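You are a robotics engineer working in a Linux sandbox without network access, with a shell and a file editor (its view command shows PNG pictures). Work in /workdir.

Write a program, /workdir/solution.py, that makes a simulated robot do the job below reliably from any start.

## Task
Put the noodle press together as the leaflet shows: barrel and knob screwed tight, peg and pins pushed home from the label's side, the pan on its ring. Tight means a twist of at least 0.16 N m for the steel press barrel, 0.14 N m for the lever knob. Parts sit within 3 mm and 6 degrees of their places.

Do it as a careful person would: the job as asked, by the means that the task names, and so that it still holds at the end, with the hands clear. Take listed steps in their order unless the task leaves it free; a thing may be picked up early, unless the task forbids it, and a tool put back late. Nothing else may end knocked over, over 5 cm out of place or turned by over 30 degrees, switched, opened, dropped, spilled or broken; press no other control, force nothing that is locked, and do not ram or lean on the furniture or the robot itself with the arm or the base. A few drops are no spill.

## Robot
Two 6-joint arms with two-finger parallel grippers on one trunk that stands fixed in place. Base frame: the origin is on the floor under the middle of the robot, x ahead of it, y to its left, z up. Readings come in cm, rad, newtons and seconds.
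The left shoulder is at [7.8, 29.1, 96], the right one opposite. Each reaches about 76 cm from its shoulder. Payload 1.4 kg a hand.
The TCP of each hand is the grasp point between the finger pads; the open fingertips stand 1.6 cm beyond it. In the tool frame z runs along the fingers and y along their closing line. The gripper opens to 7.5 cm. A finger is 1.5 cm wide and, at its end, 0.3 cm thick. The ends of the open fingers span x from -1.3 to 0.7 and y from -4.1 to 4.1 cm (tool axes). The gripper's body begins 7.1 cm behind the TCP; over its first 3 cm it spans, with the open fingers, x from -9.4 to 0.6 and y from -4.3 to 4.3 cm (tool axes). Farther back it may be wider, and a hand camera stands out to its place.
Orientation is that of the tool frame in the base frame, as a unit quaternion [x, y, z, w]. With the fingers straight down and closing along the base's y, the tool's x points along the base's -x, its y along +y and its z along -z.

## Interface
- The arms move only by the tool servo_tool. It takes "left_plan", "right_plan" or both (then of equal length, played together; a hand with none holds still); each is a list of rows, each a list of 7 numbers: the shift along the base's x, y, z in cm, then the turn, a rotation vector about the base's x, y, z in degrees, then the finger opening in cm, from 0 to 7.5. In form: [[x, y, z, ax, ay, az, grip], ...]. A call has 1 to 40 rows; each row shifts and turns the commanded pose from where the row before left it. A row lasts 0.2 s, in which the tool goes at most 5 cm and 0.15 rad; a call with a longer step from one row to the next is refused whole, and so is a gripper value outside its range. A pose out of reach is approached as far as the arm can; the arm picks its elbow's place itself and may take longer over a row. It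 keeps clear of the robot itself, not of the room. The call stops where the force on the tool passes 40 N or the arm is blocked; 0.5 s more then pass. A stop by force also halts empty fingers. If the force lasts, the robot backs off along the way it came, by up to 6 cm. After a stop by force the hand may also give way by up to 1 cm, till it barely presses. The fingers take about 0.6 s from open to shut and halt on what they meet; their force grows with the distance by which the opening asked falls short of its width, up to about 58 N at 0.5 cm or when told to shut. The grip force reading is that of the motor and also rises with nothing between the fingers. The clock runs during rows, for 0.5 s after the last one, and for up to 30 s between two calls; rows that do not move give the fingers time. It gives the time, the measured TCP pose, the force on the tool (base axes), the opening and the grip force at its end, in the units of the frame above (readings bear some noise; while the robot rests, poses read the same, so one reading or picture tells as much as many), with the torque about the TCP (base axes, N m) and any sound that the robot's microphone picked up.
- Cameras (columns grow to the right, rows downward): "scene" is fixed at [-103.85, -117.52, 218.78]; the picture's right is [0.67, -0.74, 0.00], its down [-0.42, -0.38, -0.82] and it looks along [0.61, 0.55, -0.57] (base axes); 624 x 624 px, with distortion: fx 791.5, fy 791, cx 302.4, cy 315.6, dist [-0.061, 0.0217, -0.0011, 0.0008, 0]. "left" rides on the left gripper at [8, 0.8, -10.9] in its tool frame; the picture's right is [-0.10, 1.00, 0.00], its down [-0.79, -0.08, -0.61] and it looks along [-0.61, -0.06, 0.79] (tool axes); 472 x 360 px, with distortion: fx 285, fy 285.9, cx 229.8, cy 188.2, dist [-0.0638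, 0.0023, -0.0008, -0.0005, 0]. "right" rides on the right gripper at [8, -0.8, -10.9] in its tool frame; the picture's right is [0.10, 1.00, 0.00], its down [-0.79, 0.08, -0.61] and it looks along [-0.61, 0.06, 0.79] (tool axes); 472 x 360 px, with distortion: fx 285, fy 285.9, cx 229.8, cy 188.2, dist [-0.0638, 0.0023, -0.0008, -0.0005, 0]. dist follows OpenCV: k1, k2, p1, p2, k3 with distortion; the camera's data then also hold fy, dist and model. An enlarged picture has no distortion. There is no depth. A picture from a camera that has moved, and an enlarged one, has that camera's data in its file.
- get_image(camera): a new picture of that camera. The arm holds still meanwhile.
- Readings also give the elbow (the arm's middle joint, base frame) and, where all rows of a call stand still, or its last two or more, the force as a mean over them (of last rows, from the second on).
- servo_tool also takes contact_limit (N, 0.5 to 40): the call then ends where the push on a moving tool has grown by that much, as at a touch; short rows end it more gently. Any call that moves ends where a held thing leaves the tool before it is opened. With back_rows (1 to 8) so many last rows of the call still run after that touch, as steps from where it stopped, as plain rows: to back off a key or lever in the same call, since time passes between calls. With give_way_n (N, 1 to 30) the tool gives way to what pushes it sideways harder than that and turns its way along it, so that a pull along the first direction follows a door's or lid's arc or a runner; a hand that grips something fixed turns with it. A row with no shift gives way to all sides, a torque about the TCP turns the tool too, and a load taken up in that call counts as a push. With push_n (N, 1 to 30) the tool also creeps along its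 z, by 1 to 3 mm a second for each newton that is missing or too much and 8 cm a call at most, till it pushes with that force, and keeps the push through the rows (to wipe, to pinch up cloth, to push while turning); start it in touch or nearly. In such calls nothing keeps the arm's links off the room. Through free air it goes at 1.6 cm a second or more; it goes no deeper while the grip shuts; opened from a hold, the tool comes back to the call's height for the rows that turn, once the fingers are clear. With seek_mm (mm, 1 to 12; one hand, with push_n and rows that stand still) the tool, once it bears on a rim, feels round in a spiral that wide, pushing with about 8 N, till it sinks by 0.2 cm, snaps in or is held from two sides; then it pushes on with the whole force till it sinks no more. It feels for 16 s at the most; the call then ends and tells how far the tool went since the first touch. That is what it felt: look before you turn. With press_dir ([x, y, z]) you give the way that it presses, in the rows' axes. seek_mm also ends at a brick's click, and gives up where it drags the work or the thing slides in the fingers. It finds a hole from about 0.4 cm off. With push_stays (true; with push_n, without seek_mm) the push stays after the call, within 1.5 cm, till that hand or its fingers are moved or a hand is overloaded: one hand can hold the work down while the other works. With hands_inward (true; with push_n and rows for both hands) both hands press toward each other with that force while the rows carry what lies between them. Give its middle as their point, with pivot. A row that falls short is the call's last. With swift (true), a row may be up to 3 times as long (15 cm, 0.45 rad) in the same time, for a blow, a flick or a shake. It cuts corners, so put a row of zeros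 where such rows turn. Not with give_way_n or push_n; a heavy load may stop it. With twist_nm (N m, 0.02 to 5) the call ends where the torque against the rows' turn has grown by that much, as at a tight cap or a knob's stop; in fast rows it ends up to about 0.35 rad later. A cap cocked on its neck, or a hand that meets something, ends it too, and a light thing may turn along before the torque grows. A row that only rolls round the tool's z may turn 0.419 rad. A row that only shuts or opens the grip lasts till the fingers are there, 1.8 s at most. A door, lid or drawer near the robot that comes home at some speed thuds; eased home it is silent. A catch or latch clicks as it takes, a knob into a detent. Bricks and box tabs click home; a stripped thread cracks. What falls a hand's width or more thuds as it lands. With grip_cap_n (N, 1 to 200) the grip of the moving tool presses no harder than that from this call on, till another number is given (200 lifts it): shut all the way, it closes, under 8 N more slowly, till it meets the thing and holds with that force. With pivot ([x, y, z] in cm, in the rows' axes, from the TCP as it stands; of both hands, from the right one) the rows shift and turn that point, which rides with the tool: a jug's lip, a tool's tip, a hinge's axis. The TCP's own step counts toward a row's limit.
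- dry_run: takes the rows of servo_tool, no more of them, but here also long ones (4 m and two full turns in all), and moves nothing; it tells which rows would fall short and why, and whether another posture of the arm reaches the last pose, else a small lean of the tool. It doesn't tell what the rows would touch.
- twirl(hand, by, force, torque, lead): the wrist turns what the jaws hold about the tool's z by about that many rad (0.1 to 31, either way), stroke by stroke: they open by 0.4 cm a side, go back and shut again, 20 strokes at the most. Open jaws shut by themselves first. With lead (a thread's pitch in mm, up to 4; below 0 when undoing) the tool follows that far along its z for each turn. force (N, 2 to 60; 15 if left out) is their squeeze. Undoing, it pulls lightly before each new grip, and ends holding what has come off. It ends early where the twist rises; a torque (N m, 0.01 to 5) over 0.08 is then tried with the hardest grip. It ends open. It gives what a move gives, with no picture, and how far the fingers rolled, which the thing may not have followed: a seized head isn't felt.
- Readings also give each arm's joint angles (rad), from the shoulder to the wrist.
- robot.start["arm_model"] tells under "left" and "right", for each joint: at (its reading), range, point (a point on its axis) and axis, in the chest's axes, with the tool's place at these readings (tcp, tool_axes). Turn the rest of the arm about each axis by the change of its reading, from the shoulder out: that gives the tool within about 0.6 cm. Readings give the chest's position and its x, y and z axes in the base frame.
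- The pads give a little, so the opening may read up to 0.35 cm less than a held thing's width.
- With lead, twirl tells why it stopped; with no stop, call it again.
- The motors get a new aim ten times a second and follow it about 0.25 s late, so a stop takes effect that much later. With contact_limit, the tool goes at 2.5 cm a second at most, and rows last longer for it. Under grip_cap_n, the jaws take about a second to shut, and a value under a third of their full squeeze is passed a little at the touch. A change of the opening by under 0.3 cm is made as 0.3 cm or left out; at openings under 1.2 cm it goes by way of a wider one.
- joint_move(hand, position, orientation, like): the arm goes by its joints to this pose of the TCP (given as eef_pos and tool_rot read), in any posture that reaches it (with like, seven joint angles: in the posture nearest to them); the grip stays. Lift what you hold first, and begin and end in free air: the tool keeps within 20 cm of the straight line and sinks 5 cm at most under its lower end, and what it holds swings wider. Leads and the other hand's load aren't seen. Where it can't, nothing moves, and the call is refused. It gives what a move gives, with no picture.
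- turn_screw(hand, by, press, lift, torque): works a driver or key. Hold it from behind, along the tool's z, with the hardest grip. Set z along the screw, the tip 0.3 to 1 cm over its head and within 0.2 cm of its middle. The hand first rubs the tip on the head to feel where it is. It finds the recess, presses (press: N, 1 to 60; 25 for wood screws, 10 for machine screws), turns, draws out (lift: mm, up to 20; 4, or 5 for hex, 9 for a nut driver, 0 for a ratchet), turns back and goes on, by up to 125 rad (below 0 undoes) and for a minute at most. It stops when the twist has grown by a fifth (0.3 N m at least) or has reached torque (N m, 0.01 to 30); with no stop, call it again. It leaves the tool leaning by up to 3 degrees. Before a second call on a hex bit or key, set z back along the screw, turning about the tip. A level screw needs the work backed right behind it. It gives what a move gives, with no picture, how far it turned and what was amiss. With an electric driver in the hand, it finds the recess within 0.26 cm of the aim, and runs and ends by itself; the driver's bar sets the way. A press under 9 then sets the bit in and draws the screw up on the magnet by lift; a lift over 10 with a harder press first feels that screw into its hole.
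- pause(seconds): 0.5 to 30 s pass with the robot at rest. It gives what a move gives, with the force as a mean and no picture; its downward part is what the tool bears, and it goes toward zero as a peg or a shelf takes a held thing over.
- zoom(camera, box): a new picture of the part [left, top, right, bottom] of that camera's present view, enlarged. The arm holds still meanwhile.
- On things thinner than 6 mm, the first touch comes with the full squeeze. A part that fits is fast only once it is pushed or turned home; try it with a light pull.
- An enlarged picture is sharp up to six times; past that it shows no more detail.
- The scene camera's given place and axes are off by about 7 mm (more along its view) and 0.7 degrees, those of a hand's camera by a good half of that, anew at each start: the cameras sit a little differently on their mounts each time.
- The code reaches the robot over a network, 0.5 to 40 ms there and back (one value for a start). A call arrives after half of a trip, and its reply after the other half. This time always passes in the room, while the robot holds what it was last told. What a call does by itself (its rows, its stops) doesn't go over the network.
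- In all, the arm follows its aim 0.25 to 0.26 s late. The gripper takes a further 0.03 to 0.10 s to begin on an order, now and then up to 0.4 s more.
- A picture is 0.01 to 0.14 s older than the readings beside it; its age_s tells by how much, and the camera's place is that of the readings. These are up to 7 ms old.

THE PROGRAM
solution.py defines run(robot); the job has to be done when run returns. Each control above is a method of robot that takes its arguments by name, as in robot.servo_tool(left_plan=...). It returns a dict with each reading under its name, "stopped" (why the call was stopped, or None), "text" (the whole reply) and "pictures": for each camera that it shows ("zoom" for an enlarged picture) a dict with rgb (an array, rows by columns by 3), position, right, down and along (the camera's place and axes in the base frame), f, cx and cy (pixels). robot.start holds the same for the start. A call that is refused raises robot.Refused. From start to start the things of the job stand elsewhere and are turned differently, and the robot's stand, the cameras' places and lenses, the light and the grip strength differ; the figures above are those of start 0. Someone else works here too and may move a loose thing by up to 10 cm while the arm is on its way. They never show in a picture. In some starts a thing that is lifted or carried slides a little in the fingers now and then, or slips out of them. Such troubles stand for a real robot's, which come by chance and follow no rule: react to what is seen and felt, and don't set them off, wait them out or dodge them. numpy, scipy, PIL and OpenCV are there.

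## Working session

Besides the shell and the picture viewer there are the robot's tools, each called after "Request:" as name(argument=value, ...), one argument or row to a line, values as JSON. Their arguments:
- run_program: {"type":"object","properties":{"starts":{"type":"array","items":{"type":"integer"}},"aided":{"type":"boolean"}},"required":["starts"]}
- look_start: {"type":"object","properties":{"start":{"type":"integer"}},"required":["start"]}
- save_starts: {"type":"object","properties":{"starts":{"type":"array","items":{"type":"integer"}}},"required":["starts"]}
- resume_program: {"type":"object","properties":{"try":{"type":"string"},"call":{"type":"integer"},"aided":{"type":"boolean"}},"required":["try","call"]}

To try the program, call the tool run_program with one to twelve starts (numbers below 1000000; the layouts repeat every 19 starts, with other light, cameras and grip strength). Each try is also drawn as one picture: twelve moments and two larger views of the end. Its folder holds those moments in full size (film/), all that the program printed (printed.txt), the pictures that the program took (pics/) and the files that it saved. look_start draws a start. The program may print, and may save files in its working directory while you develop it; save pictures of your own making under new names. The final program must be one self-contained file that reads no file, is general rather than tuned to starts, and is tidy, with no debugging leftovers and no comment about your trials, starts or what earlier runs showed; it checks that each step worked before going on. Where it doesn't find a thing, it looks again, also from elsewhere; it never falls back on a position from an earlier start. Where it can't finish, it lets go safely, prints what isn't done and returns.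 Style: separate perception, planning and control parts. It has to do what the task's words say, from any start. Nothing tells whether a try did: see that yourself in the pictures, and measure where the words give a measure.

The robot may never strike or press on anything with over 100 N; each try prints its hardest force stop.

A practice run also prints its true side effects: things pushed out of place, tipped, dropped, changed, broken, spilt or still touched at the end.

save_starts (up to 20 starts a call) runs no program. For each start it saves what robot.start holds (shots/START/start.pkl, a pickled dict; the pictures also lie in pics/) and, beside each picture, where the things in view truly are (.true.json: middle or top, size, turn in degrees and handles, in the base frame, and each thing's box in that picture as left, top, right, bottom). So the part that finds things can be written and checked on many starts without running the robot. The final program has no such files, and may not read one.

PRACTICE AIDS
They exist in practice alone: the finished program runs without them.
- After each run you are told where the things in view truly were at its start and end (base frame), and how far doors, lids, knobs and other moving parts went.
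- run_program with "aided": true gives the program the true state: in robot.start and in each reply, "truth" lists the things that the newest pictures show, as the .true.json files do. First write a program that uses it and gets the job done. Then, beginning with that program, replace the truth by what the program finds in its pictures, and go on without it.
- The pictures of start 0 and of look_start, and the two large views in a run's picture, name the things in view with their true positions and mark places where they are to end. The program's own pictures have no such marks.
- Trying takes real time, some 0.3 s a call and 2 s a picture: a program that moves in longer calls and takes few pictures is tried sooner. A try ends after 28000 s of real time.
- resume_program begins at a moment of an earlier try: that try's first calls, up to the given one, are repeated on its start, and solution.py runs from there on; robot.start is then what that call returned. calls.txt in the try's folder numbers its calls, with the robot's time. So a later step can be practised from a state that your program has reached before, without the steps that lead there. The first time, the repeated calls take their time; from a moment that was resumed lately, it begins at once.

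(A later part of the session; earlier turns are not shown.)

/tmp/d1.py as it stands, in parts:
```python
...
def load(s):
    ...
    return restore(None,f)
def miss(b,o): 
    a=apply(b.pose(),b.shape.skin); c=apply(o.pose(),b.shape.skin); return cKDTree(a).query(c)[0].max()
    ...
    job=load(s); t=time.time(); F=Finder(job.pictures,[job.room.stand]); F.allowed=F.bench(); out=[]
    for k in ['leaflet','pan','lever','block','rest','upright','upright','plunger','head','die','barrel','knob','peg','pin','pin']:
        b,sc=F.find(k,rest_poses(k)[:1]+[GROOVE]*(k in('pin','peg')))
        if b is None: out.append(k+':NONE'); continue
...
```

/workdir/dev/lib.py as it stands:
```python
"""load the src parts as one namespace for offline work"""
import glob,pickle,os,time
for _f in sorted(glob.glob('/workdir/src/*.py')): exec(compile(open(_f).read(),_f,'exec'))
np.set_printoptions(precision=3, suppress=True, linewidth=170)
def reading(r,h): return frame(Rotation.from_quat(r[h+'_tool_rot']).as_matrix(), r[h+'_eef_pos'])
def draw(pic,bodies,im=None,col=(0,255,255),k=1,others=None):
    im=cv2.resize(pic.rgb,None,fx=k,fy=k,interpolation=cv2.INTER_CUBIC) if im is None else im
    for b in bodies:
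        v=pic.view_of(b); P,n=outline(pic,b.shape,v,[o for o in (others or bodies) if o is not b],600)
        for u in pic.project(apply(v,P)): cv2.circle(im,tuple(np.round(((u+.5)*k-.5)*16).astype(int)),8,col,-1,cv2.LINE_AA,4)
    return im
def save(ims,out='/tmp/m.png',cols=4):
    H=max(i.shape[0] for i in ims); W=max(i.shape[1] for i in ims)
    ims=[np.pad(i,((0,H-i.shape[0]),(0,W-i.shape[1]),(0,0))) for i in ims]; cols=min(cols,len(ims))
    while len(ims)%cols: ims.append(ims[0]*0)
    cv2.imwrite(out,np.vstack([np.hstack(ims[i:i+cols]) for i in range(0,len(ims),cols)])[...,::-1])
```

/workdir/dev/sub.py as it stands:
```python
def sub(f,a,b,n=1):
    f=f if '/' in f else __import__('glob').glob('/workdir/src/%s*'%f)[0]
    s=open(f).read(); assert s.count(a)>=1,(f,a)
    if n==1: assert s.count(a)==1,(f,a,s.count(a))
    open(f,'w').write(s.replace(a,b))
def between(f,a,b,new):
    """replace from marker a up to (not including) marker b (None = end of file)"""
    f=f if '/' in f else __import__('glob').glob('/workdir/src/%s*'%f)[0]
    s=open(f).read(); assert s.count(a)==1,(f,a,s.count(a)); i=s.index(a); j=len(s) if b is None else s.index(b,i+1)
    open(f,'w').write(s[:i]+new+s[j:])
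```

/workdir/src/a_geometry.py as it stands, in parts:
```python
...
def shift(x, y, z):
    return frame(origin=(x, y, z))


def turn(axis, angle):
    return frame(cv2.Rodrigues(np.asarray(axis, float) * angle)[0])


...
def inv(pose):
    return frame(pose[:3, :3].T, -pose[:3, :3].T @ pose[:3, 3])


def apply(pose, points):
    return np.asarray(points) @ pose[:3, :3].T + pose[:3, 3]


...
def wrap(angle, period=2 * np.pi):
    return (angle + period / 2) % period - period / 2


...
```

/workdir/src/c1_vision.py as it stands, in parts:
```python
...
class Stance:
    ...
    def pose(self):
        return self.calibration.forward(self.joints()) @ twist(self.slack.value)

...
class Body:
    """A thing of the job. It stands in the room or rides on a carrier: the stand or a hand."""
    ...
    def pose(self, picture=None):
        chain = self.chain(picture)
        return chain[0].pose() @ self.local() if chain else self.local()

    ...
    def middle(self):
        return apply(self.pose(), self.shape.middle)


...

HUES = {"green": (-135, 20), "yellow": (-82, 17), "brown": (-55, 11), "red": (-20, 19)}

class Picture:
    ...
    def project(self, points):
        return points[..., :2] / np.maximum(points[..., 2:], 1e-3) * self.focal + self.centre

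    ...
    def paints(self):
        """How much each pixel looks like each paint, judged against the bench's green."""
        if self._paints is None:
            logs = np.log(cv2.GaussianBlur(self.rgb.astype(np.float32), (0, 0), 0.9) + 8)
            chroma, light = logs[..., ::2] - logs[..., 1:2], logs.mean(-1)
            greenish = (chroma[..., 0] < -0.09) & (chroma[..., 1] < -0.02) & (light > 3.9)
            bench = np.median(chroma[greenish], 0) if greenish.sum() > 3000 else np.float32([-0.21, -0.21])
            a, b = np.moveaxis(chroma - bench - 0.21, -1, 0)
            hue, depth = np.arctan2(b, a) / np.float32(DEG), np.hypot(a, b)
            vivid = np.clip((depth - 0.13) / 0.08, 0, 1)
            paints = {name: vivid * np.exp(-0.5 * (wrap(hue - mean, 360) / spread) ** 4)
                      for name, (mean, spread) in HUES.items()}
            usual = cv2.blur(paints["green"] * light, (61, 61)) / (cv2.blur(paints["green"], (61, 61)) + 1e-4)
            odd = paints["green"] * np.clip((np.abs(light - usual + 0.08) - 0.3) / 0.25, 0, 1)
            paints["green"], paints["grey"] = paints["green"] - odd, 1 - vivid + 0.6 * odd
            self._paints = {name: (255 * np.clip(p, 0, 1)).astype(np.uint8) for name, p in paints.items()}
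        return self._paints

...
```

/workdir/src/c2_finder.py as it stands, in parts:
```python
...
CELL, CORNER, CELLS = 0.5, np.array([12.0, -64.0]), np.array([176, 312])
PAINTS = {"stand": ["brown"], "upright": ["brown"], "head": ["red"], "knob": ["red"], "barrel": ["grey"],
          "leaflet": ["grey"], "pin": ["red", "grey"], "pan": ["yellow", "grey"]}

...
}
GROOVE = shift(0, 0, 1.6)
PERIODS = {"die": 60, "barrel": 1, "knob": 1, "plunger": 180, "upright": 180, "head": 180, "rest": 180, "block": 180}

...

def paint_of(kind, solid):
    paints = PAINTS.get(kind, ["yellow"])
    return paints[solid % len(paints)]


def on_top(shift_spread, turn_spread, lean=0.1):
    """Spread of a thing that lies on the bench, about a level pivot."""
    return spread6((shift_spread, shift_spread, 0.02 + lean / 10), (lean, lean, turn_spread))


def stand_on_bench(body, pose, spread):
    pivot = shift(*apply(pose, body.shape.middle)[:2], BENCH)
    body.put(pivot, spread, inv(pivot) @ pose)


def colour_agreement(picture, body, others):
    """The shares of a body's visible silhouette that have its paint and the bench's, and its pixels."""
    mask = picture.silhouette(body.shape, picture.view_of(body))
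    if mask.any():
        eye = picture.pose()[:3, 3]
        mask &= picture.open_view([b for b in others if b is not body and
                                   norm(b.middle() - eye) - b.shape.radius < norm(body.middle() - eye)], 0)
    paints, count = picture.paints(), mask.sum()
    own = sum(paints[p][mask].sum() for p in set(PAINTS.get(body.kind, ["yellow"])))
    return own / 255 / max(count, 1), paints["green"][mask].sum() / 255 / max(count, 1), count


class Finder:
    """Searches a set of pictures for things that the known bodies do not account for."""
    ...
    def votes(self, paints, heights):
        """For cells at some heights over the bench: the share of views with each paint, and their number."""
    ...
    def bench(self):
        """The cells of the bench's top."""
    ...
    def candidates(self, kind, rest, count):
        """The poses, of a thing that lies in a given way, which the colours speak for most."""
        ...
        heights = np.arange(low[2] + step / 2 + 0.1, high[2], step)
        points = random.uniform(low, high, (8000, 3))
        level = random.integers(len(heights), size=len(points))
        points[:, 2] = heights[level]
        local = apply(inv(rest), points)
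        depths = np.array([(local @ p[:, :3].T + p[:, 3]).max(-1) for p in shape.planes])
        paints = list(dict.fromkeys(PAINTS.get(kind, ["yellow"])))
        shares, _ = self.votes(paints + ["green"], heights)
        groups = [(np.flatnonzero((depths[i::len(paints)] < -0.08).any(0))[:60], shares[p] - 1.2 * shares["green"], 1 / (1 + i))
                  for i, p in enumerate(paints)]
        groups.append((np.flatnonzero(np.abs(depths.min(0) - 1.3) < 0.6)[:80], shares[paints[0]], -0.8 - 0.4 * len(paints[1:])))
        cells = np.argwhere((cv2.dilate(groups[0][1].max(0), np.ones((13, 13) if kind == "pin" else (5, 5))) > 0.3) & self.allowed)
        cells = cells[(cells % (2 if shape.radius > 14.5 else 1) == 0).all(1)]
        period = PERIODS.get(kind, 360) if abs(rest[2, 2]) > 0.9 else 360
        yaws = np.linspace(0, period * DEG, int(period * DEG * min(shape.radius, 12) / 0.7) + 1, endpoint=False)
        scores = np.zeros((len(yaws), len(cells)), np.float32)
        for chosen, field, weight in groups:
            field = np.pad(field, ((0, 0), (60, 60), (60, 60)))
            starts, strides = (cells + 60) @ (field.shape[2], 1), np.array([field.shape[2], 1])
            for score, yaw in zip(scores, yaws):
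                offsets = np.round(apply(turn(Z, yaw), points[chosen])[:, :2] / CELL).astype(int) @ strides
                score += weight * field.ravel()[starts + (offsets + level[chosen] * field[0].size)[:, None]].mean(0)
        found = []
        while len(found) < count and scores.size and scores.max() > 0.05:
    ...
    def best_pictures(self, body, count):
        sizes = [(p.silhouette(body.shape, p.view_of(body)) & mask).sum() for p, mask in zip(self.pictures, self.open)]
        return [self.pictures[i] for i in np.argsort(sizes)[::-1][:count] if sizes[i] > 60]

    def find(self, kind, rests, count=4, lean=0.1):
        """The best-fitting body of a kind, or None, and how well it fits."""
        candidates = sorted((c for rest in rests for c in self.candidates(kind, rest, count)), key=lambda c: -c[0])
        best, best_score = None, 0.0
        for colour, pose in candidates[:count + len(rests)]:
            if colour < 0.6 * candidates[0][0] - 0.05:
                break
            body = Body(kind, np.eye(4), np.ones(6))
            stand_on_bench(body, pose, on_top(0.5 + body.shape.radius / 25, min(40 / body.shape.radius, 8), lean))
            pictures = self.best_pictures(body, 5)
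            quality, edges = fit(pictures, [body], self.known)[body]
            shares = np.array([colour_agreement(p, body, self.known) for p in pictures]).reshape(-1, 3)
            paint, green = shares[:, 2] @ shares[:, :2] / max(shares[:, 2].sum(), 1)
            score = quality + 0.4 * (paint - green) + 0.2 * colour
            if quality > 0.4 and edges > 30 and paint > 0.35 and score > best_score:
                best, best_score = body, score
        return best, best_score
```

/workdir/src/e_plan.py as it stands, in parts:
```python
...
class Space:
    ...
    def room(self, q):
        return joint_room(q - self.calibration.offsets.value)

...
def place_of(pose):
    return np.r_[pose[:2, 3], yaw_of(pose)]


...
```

```bash
cd /workdir && sed -i 's/^def miss(b,o): $/def miss(b,o):\n    return max(norm(b.middle()-o.middle()),min(b.shape.radius,6)*abs(wrap(yaw_of(b.pose())-yaw_of(o.pose()),PERIODS.get(b.kind,360)*DEG)))/' /tmp/d1.py && cat > /tmp/d2.py <<'EOF'
__name__='x'; exec(open('/tmp/d1.py').read())
ims=[]
for s in (19,21,24):
    job=load(s); F=Finder(job.pictures,[job.room.stand]); F.allowed=F.bench()
    for k in ('barrel','leaflet'):
        print(s,k,[place_of(b.pose()) for b in job.room.bodies if b.kind==k],[(round(c,2),place_of(p)) for c,p in F.candidates(k,np.eye(4),3)])
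    b=[b for b in job.room.bodies if b.kind=='barrel'][0]
    for p in F.best_pictures(b,4):
        u=p.project(apply(inv(p.pose()),b.middle())).astype(int); P=p.paints()
        for im in (p.rgb,np.dstack([P['grey'],P['green'],P['yellow']])): ims.append(cv2.resize(np.pad(im,((50,50),(50,50),(0,0)))[u[1]:u[1]+100,u[0]:u[0]+100],(200,200),interpolation=0) if (u>0).all() and (u<p.size).all() else np.zeros((200,200,3),np.uint8))
        print(colour_agreement(p,b,[]))
    sh,v=F.votes(['grey','green'],[.6,4.6,10.6]); 
    for i in range(3): ims+= [np.pad(np.dstack([sh['grey'][i]*255,sh['green'][i]*255,F.allowed*80]).astype(np.uint8)[::-1,::-1],((0,24),(0,88),(0,0)))[:,k:k+200] for k in (0,200)]
    ims+=[ims[0]*0]*2
save(ims,cols=8)
EOF
python3 /tmp/d2.py
```

```text
19 barrel [array([38.27, 40.76,  2.08])] [(0.5, array([71. , -5.5,  0. ])), (0.5, array([72., 24.,  0.])), (0.47, array([71.5, 12. ,  0. ]))]
19 leaflet [array([80.14, 12.87, -1.62])] [(0.39, array([92.  ,  9.  , -1.63])), (0.39, array([93.  ,  0.  , -1.45])), (0.34, array([ 93.  , -23.  ,  -1.34]))]
(np.float64(0.7112847301082595), np.float64(0.19190097660685895), np.int64(2590))
(np.float64(0.7551301315228077), np.float64(0.15286326451110244), np.int64(2114))
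(np.float64(0.0), np.float64(0.0), np.int64(1645))
(np.float64(0.265971640920275), np.float64(0.17098140679298884), np.int64(1546))
21 barrel [array([33.16, 42.65, -0.23])] [(0.51, array([ 72.5, -12.5,   0. ])), (0.5, array([73., 17.,  0.])), (0.49, array([73. ,  4.5,  0. ]))]
21 leaflet [array([81.43,  5.9 , -1.59])] [(0.37, array([93.  ,  9.  , -1.34])), (0.33, array([87.  ,  3.  , -0.93])), (0.32, array([80.  ,  5.  ,  1.57]))]
(np.float64(0.5756419687322968), np.float64(0.3345762625878294), np.int64(2319))
(np.float64(0.4966465090709181), np.float64(0.42865258252833843), np.int64(1498))
(np.float64(0.7298634147860892), np.float64(0.16279960753165446), np.int64(1259))
(np.float64(0.11917771060993568), np.float64(0.7360265054638456), np.int64(1012))
24 barrel [array([32.55, 55.8 ,  3.09])] [(0.5, array([77.,  0.,  0.])), (0.49, array([74.5, 29. ,  0. ])), (0.48, array([97.5, 62.5,  0. ]))]
24 leaflet [array([84.08, 19.25, -1.5 ])] [(0.37, array([93.  , 17.  , -1.45])), (0.32, array([96.  ,  8.  ,  1.57])), (0.31, array([93.  ,  6.  , -1.45]))]
(np.float64(0.5913878030953061), np.float64(0.295264880668637), np.int64(1234))
(np.float64(0.847145201693012), np.float64(0.017887190118338083), np.int64(1135))
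(np.float64(0.35036704336907176), np.float64(0.43134840142953734), np.int64(812))
(np.float64(0.3124552146439971), np.float64(0.562451957527197), np.int64(602))
```

View /tmp/m.png

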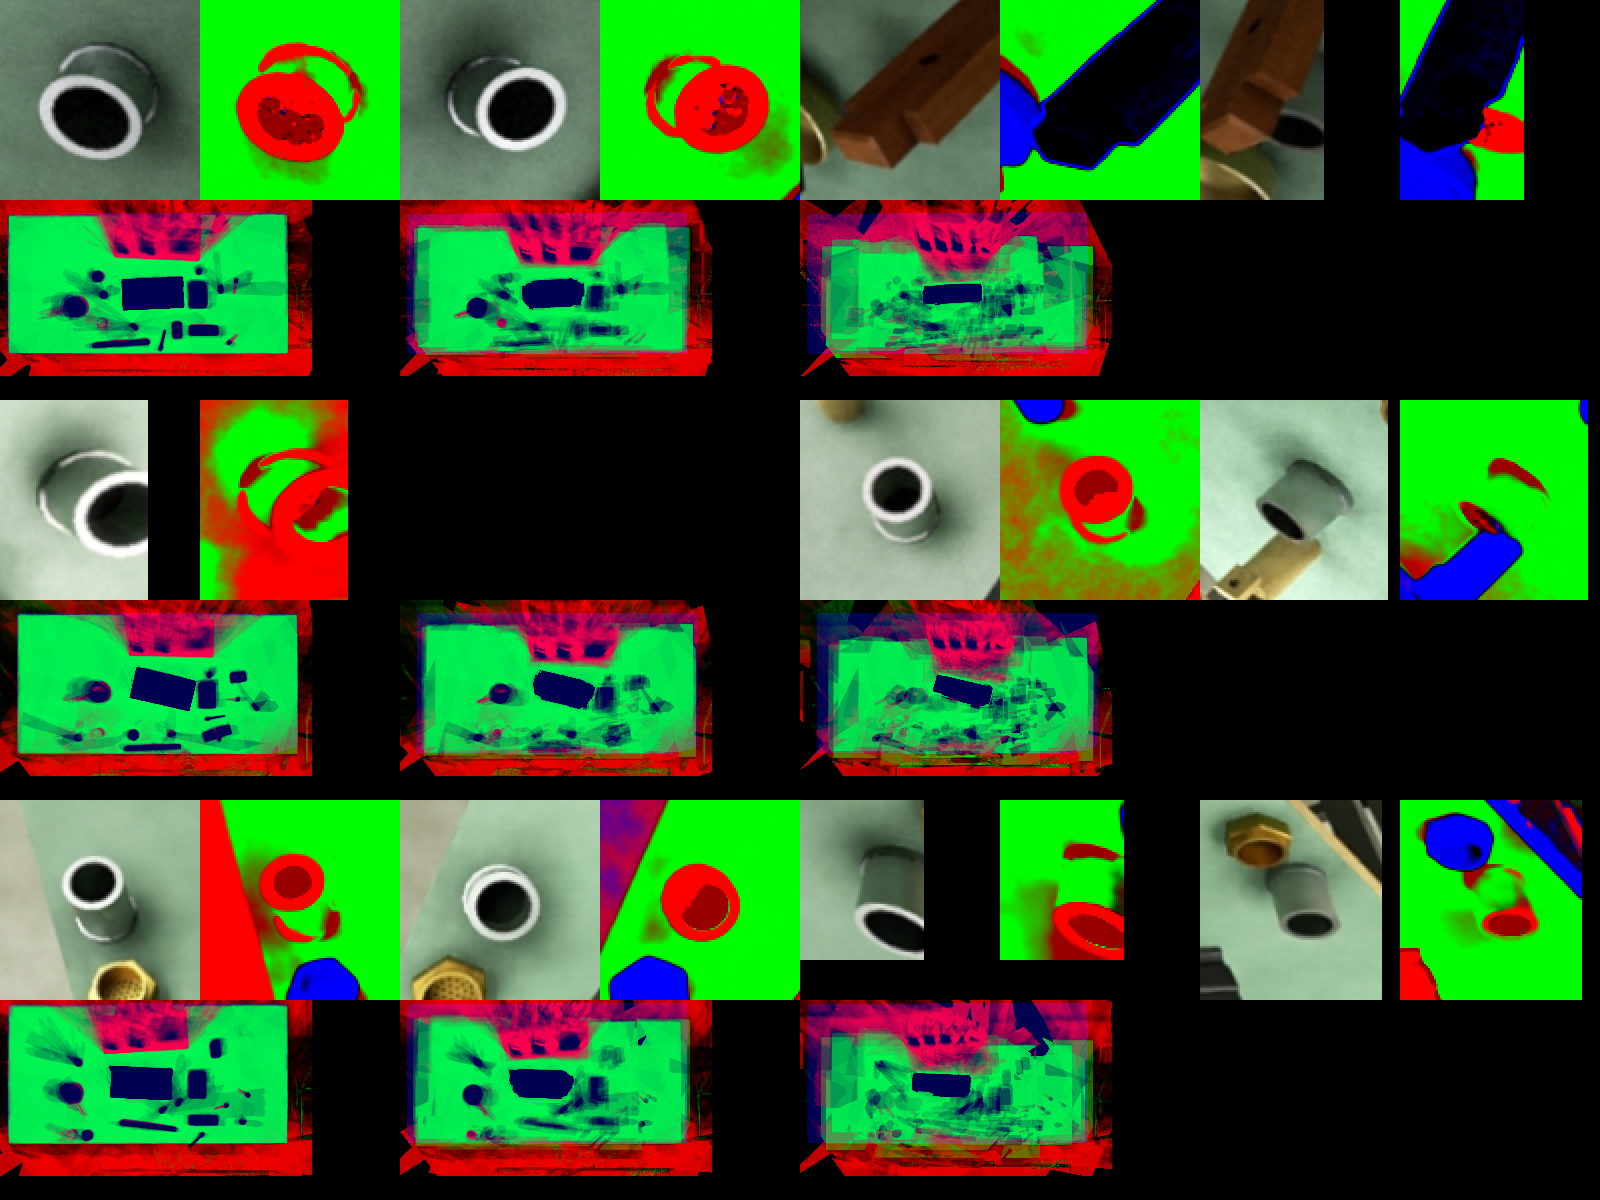

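```bash
cd /workdir && python3 - <<'EOF'
exec(open('/workdir/dev/sub.py').read())
between('c1','            vivid = np.clip((depth - 0.13)','            self._paints = {name','''            paints = {name: np.clip((depth - least) / 0.07, 0, 1) * np.exp(-0.5 * (wrap(hue - mean, 360) / spread) ** 4)
                      for name, (mean, spread, least) in HUES.items()}
            paints["grey"] = np.clip((0.17 - depth) / 0.07, 0, 1)
            usual = cv2.blur(paints["green"] * light, (61, 61)) / (cv2.blur(paints["green"], (61, 61)) + 1e-4)
            odd = np.clip((np.abs(light - usual) - 0.12) / 0.4, 0, 1)
            paints["steel"] = np.maximum(np.minimum(paints["green"] + paints["grey"], 1) * odd, 0.7 * paints["grey"])
''')
sub('c1','HUES = {"green": (-135, 20), "yellow": (-82, 17), "brown": (-55, 11), "red": (-20, 19)}','''# Paints: the hue in degrees, its spread, and the least depth of colour.
HUES = {"green": (-135, 20, 0.08), "yellow": (-82, 17, 0.13), "brown": (-55, 11, 0.15), "red": (-20, 19, 0.15)}''')
sub('c2','"barrel": ["grey"]','"barrel": ["steel"]')
sub('c2','["red", "grey"], "pan": ["yellow", "grey"]','["red", "steel"], "pan": ["yellow", "steel"]')
between('c2','def paint_of(','def on_top','')
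between('c2','        groups = [(np.flat','        cells = np.argwhere','''        groups = [(np.flatnonzero((depths[i::len(paints)] < -0.08).any(0))[:60],
                   1.5 * shares[p] if p == "steel" else shares[p] - 1.2 * shares["green"], 1 / (1 + i))
                  for i, p in enumerate(paints)]
        shell = np.flatnonzero(np.abs(depths.min(0) - 1.3) < 0.6)[:80]
        groups.append((shell, 0.5 * shares["green"] - shares[paints[0]], 0.4 + 0.4 * len(paints)))
''')
sub('c2','min(40 / body.shape.radius, 8)','np.clip(40 / body.shape.radius, 3, 8)')
sub('c2','''    return own / 255 / max(count, 1), paints["green"][mask].sum() / 255 / max(count, 1), count''','''    bare = np.maximum(paints["green"][mask] - 2.0 * paints["steel"][mask], 0).sum()
    return own / 255 / max(count, 1), bare / 255 / max(count, 1), count''')
sub('c2','paint > 0.35','paint > 0.3')
EOF
sed -i "s/'die','barrel','knob','peg','pin','pin'/'die','knob','peg','pin','pin','barrel'/" /tmp/d1.py
python3 /tmp/d1.py 19 21 22 26 27 28 & python3 /tmp/d1.py 23 24 25 29 30; wait
```

```text
19 16s leaf:0.75!!18.5 pan:1.36 leve:1.18 bloc:1.08 rest:1.16 upri:1.25 upri:1.19 plun:1.23 head:1.31 die:1.21 knob:1.20 peg:1.29 pin:1.32 pin:1.23 barr:1.16
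23 16s leaflet:NONE pan:1.35 leve:1.27 bloc:1.33 rest:1.31 upri:1.23 upri:1.20 plun:1.17 head:1.19 die:1.27 knob:1.07 peg:NONE pin:1.16 pin:1.05 barr:0.78
21 17s leaflet:NONE pan:1.37 leve:1.28 bloc:1.40 rest:1.21 upri:1.09 upri:1.01 plun:1.10 head:1.23 die:1.19 knob:1.11 peg:1.07 pin:1.08 pin:0.69!!6.1 barr:1.05
24 17s leaflet:NONE pan:1.42 leve:1.30 bloc:1.23 rest:1.35 upri:1.18 upri:1.13 plun:1.22 head:1.22 die:1.22 knob:1.14 peg:1.32 pin:1.22 pin:1.14 barr:1.16
22 16s leaf:0.75!!18.7 pan:1.31 leve:1.19 bloc:1.25 rest:1.30 upri:1.14 upri:1.13 plun:1.14 head:1.25 die:1.02!!1.0 knob:1.08 peg:1.31 pin:1.19 pin:NONE barr:1.14
25 15s leaflet:NONE pan:1.36 leve:1.10 bloc:1.19 rest:1.16 upri:1.16 upri:1.16 plun:1.24 head:1.11 die:1.22 knob:1.18 peg:1.29 pin:1.23 pin:1.14 barr:1.23
26 16s leaf:0.69!!18.7 pan:1.42 leve:1.35 bloc:1.36 rest:1.24 upri:1.20 upri:1.20 plun:1.26 head:1.31 die:1.13 knob:1.20 peg:1.16 pin:1.19 pin:1.05 barr:1.13
29 16s leaflet:NONE pan:1.40 leve:1.24 bloc:1.27 rest:1.27 upri:1.23 upri:1.21 plun:1.23 head:1.28 die:1.18 knob:1.19 peg:1.33 pin:1.22 pin:0.92!!32.6 barr:1.12
27 15s leaf:1.11 pan:1.32 leve:1.33 bloc:1.22 rest:1.30 upri:1.15 upri:1.11 plun:1.18 head:1.25 die:1.19 knob:1.20 peg:0.89 pin:1.24 pin:1.16 barr:1.16
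30 19s leaf:1.00!!18.8 pan:1.37 leve:1.27 bloc:1.33 rest:1.29 upri:1.22 upri:1.20 plun:1.22 head:1.24 die:1.12!!1.2 knob:1.18 peg:1.38 pin:1.25 pin:1.16 barrel:NONE
28 12s leaf:0.86 pan:1.33 leve:1.26 bloc:1.33 rest:1.38 upri:1.12 upri:1.13 plun:1.24 head:1.32 die:1.21 knob:1.25 peg:1.12 pin:1.26 pin:1.03 barr:0.97
```

```bash
cd /workdir && python3 - <<'EOF'
exec(open('/workdir/dev/sub.py').read())
sub('c2','GROOVE = shift(0, 0, 1.6)\n','GROOVES = [turn(Z, angle) @ shift(x, -2.5, 1.6) for x in (-5, 0, 5) for angle in (0, np.pi)]\n')
sub('c2','''        scores = np.zeros((len(yaws)''','''        if kind == "leaflet":
            yaws = yaws[np.sin(yaws) < -0.8]
        scores = np.zeros((len(yaws)''')
between('c2','        best, best_score = None, 0.0','            pictures = self.best','''        candidates = [c for c in candidates[:count + len(rests)] if c[0] > 0.6 * candidates[0][0] - 0.05]
        if kind in ("pin", "peg"):
            candidates += [(0.6, b.pose() @ groove) for b in self.known if b.kind == "rest" for groove in GROOVES]
        best, best_score = None, 0.0
        for colour, pose in candidates:
            body = Body(kind, np.eye(4), np.ones(6))
            angle = 18 if kind == "die" else np.clip(40 / body.shape.radius, 3, 8)
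            stand_on_bench(body, pose, on_top(0.5 + body.shape.radius / 25, angle, lean))
''')
EOF
sed -i "s/rest_poses(k)\[:1\]+\[GROOVE\]\*(k in('pin','peg'))/rest_poses(k)[:1]/" /tmp/d1.py
python3 /tmp/d1.py 19 21 22 26 27 28 & python3 /tmp/d1.py 23 24 25 29 30; wait
```

```text
23 17s leaf:0.93 pan:1.35 leve:1.27 bloc:1.33 rest:1.31 upri:1.23 upri:1.19 plun:1.17 head:1.19 die:1.27 knob:1.07 peg:1.10 pin:1.16 pin:1.05 barr:0.78
19 18s leaflet:NONE pan:1.36 leve:1.18 bloc:1.08 rest:1.16 upri:1.25 upri:1.19 plun:1.23 head:1.31 die:1.21 knob:1.20 peg:1.29 pin:1.32 pin:1.23 barr:1.16
24 18s leaflet:NONE pan:1.42 leve:1.30 bloc:1.23 rest:1.35 upri:1.18 upri:1.13 plun:1.22 head:1.22 die:1.22 knob:1.14 peg:1.32 pin:1.22 pin:1.14 barr:1.16
21 17s leaf:0.90 pan:1.37 leve:1.28 bloc:1.40 rest:1.21 upri:1.09 upri:1.01 plun:1.10 head:1.23 die:1.19 knob:1.11 peg:1.07 pin:1.16 pin:1.08 barr:1.05
25 16s leaflet:NONE pan:1.36 leve:1.10 bloc:1.19 rest:1.16 upri:1.16 upri:1.16 plun:1.24 head:1.11 die:1.22 knob:1.18 peg:1.29 pin:1.23 pin:1.14 barr:1.23
22 17s leaf:1.01 pan:1.31 leve:1.19 bloc:1.25 rest:1.30 upri:1.17 upri:1.14 plun:1.11 head:1.25 die:1.03!!0.9 knob:1.08 peg:1.31 pin:1.19 pin:1.06 barr:1.14
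29 15s leaf:1.07 pan:1.40 leve:1.24 bloc:1.27 rest:1.27 upri:1.23 upri:1.21 plun:1.23 head:1.28 die:1.18 knob:1.19 peg:1.33 pin:1.22 pin:1.07 barr:1.12
26 15s leaflet:NONE pan:1.43 leve:1.35 bloc:1.36 rest:1.24 upri:1.20 upri:1.20 plun:1.26 head:1.31 die:1.13 knob:1.20 peg:1.19 pin:1.19 pin:1.05 barr:1.13
30 15s leaflet:NONE pan:1.37 leve:1.27 bloc:1.33 rest:1.29 upri:1.20 upri:1.18 plun:1.22 head:1.24 die:1.13!!1.4 knob:1.18 peg:1.38 pin:1.25 pin:1.16 barr:0.96
27 14s leaf:1.11 pan:1.32 leve:1.33 bloc:1.22 rest:1.30 upri:1.15 upri:1.11 plun:1.18 head:1.25 die:1.18 knob:1.20 peg:0.89 pin:1.24 pin:1.16 barr:1.16
28 10s leaf:0.86 pan:1.33 leve:1.26 bloc:1.33 rest:1.38 upri:1.12 upri:1.13 plun:1.24 head:1.32 die:1.21 knob:1.25 peg:1.12 pin:1.26 pin:1.03 barr:0.97
```

```bash
cd /workdir && wc -l src/*.py dev/*.py
```

```text
   278 src/a_geometry.py
   127 src/b_kinematics.py
   402 src/c1_vision.py
   164 src/c2_finder.py
    32 src/d_room.py
   563 src/e_plan.py
   203 src/f_control.py
   269 src/g_job.py
    23 dev/base.py
    23 dev/base2.py
     5 dev/build.py
    14 dev/exp1.py
    36 dev/exp_k.py
    19 dev/exp_settle.py
    14 dev/exp_survey.py
    13 dev/exp_trunk.py
    32 dev/fake.py
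    87 dev/geo.py
    61 dev/hooks.py
    44 dev/kin.py
    16 dev/lib.py
    18 dev/models0.py
    77 dev/shapefit.py
    10 dev/sub.py
    15 dev/truth.py
  2545 total
```

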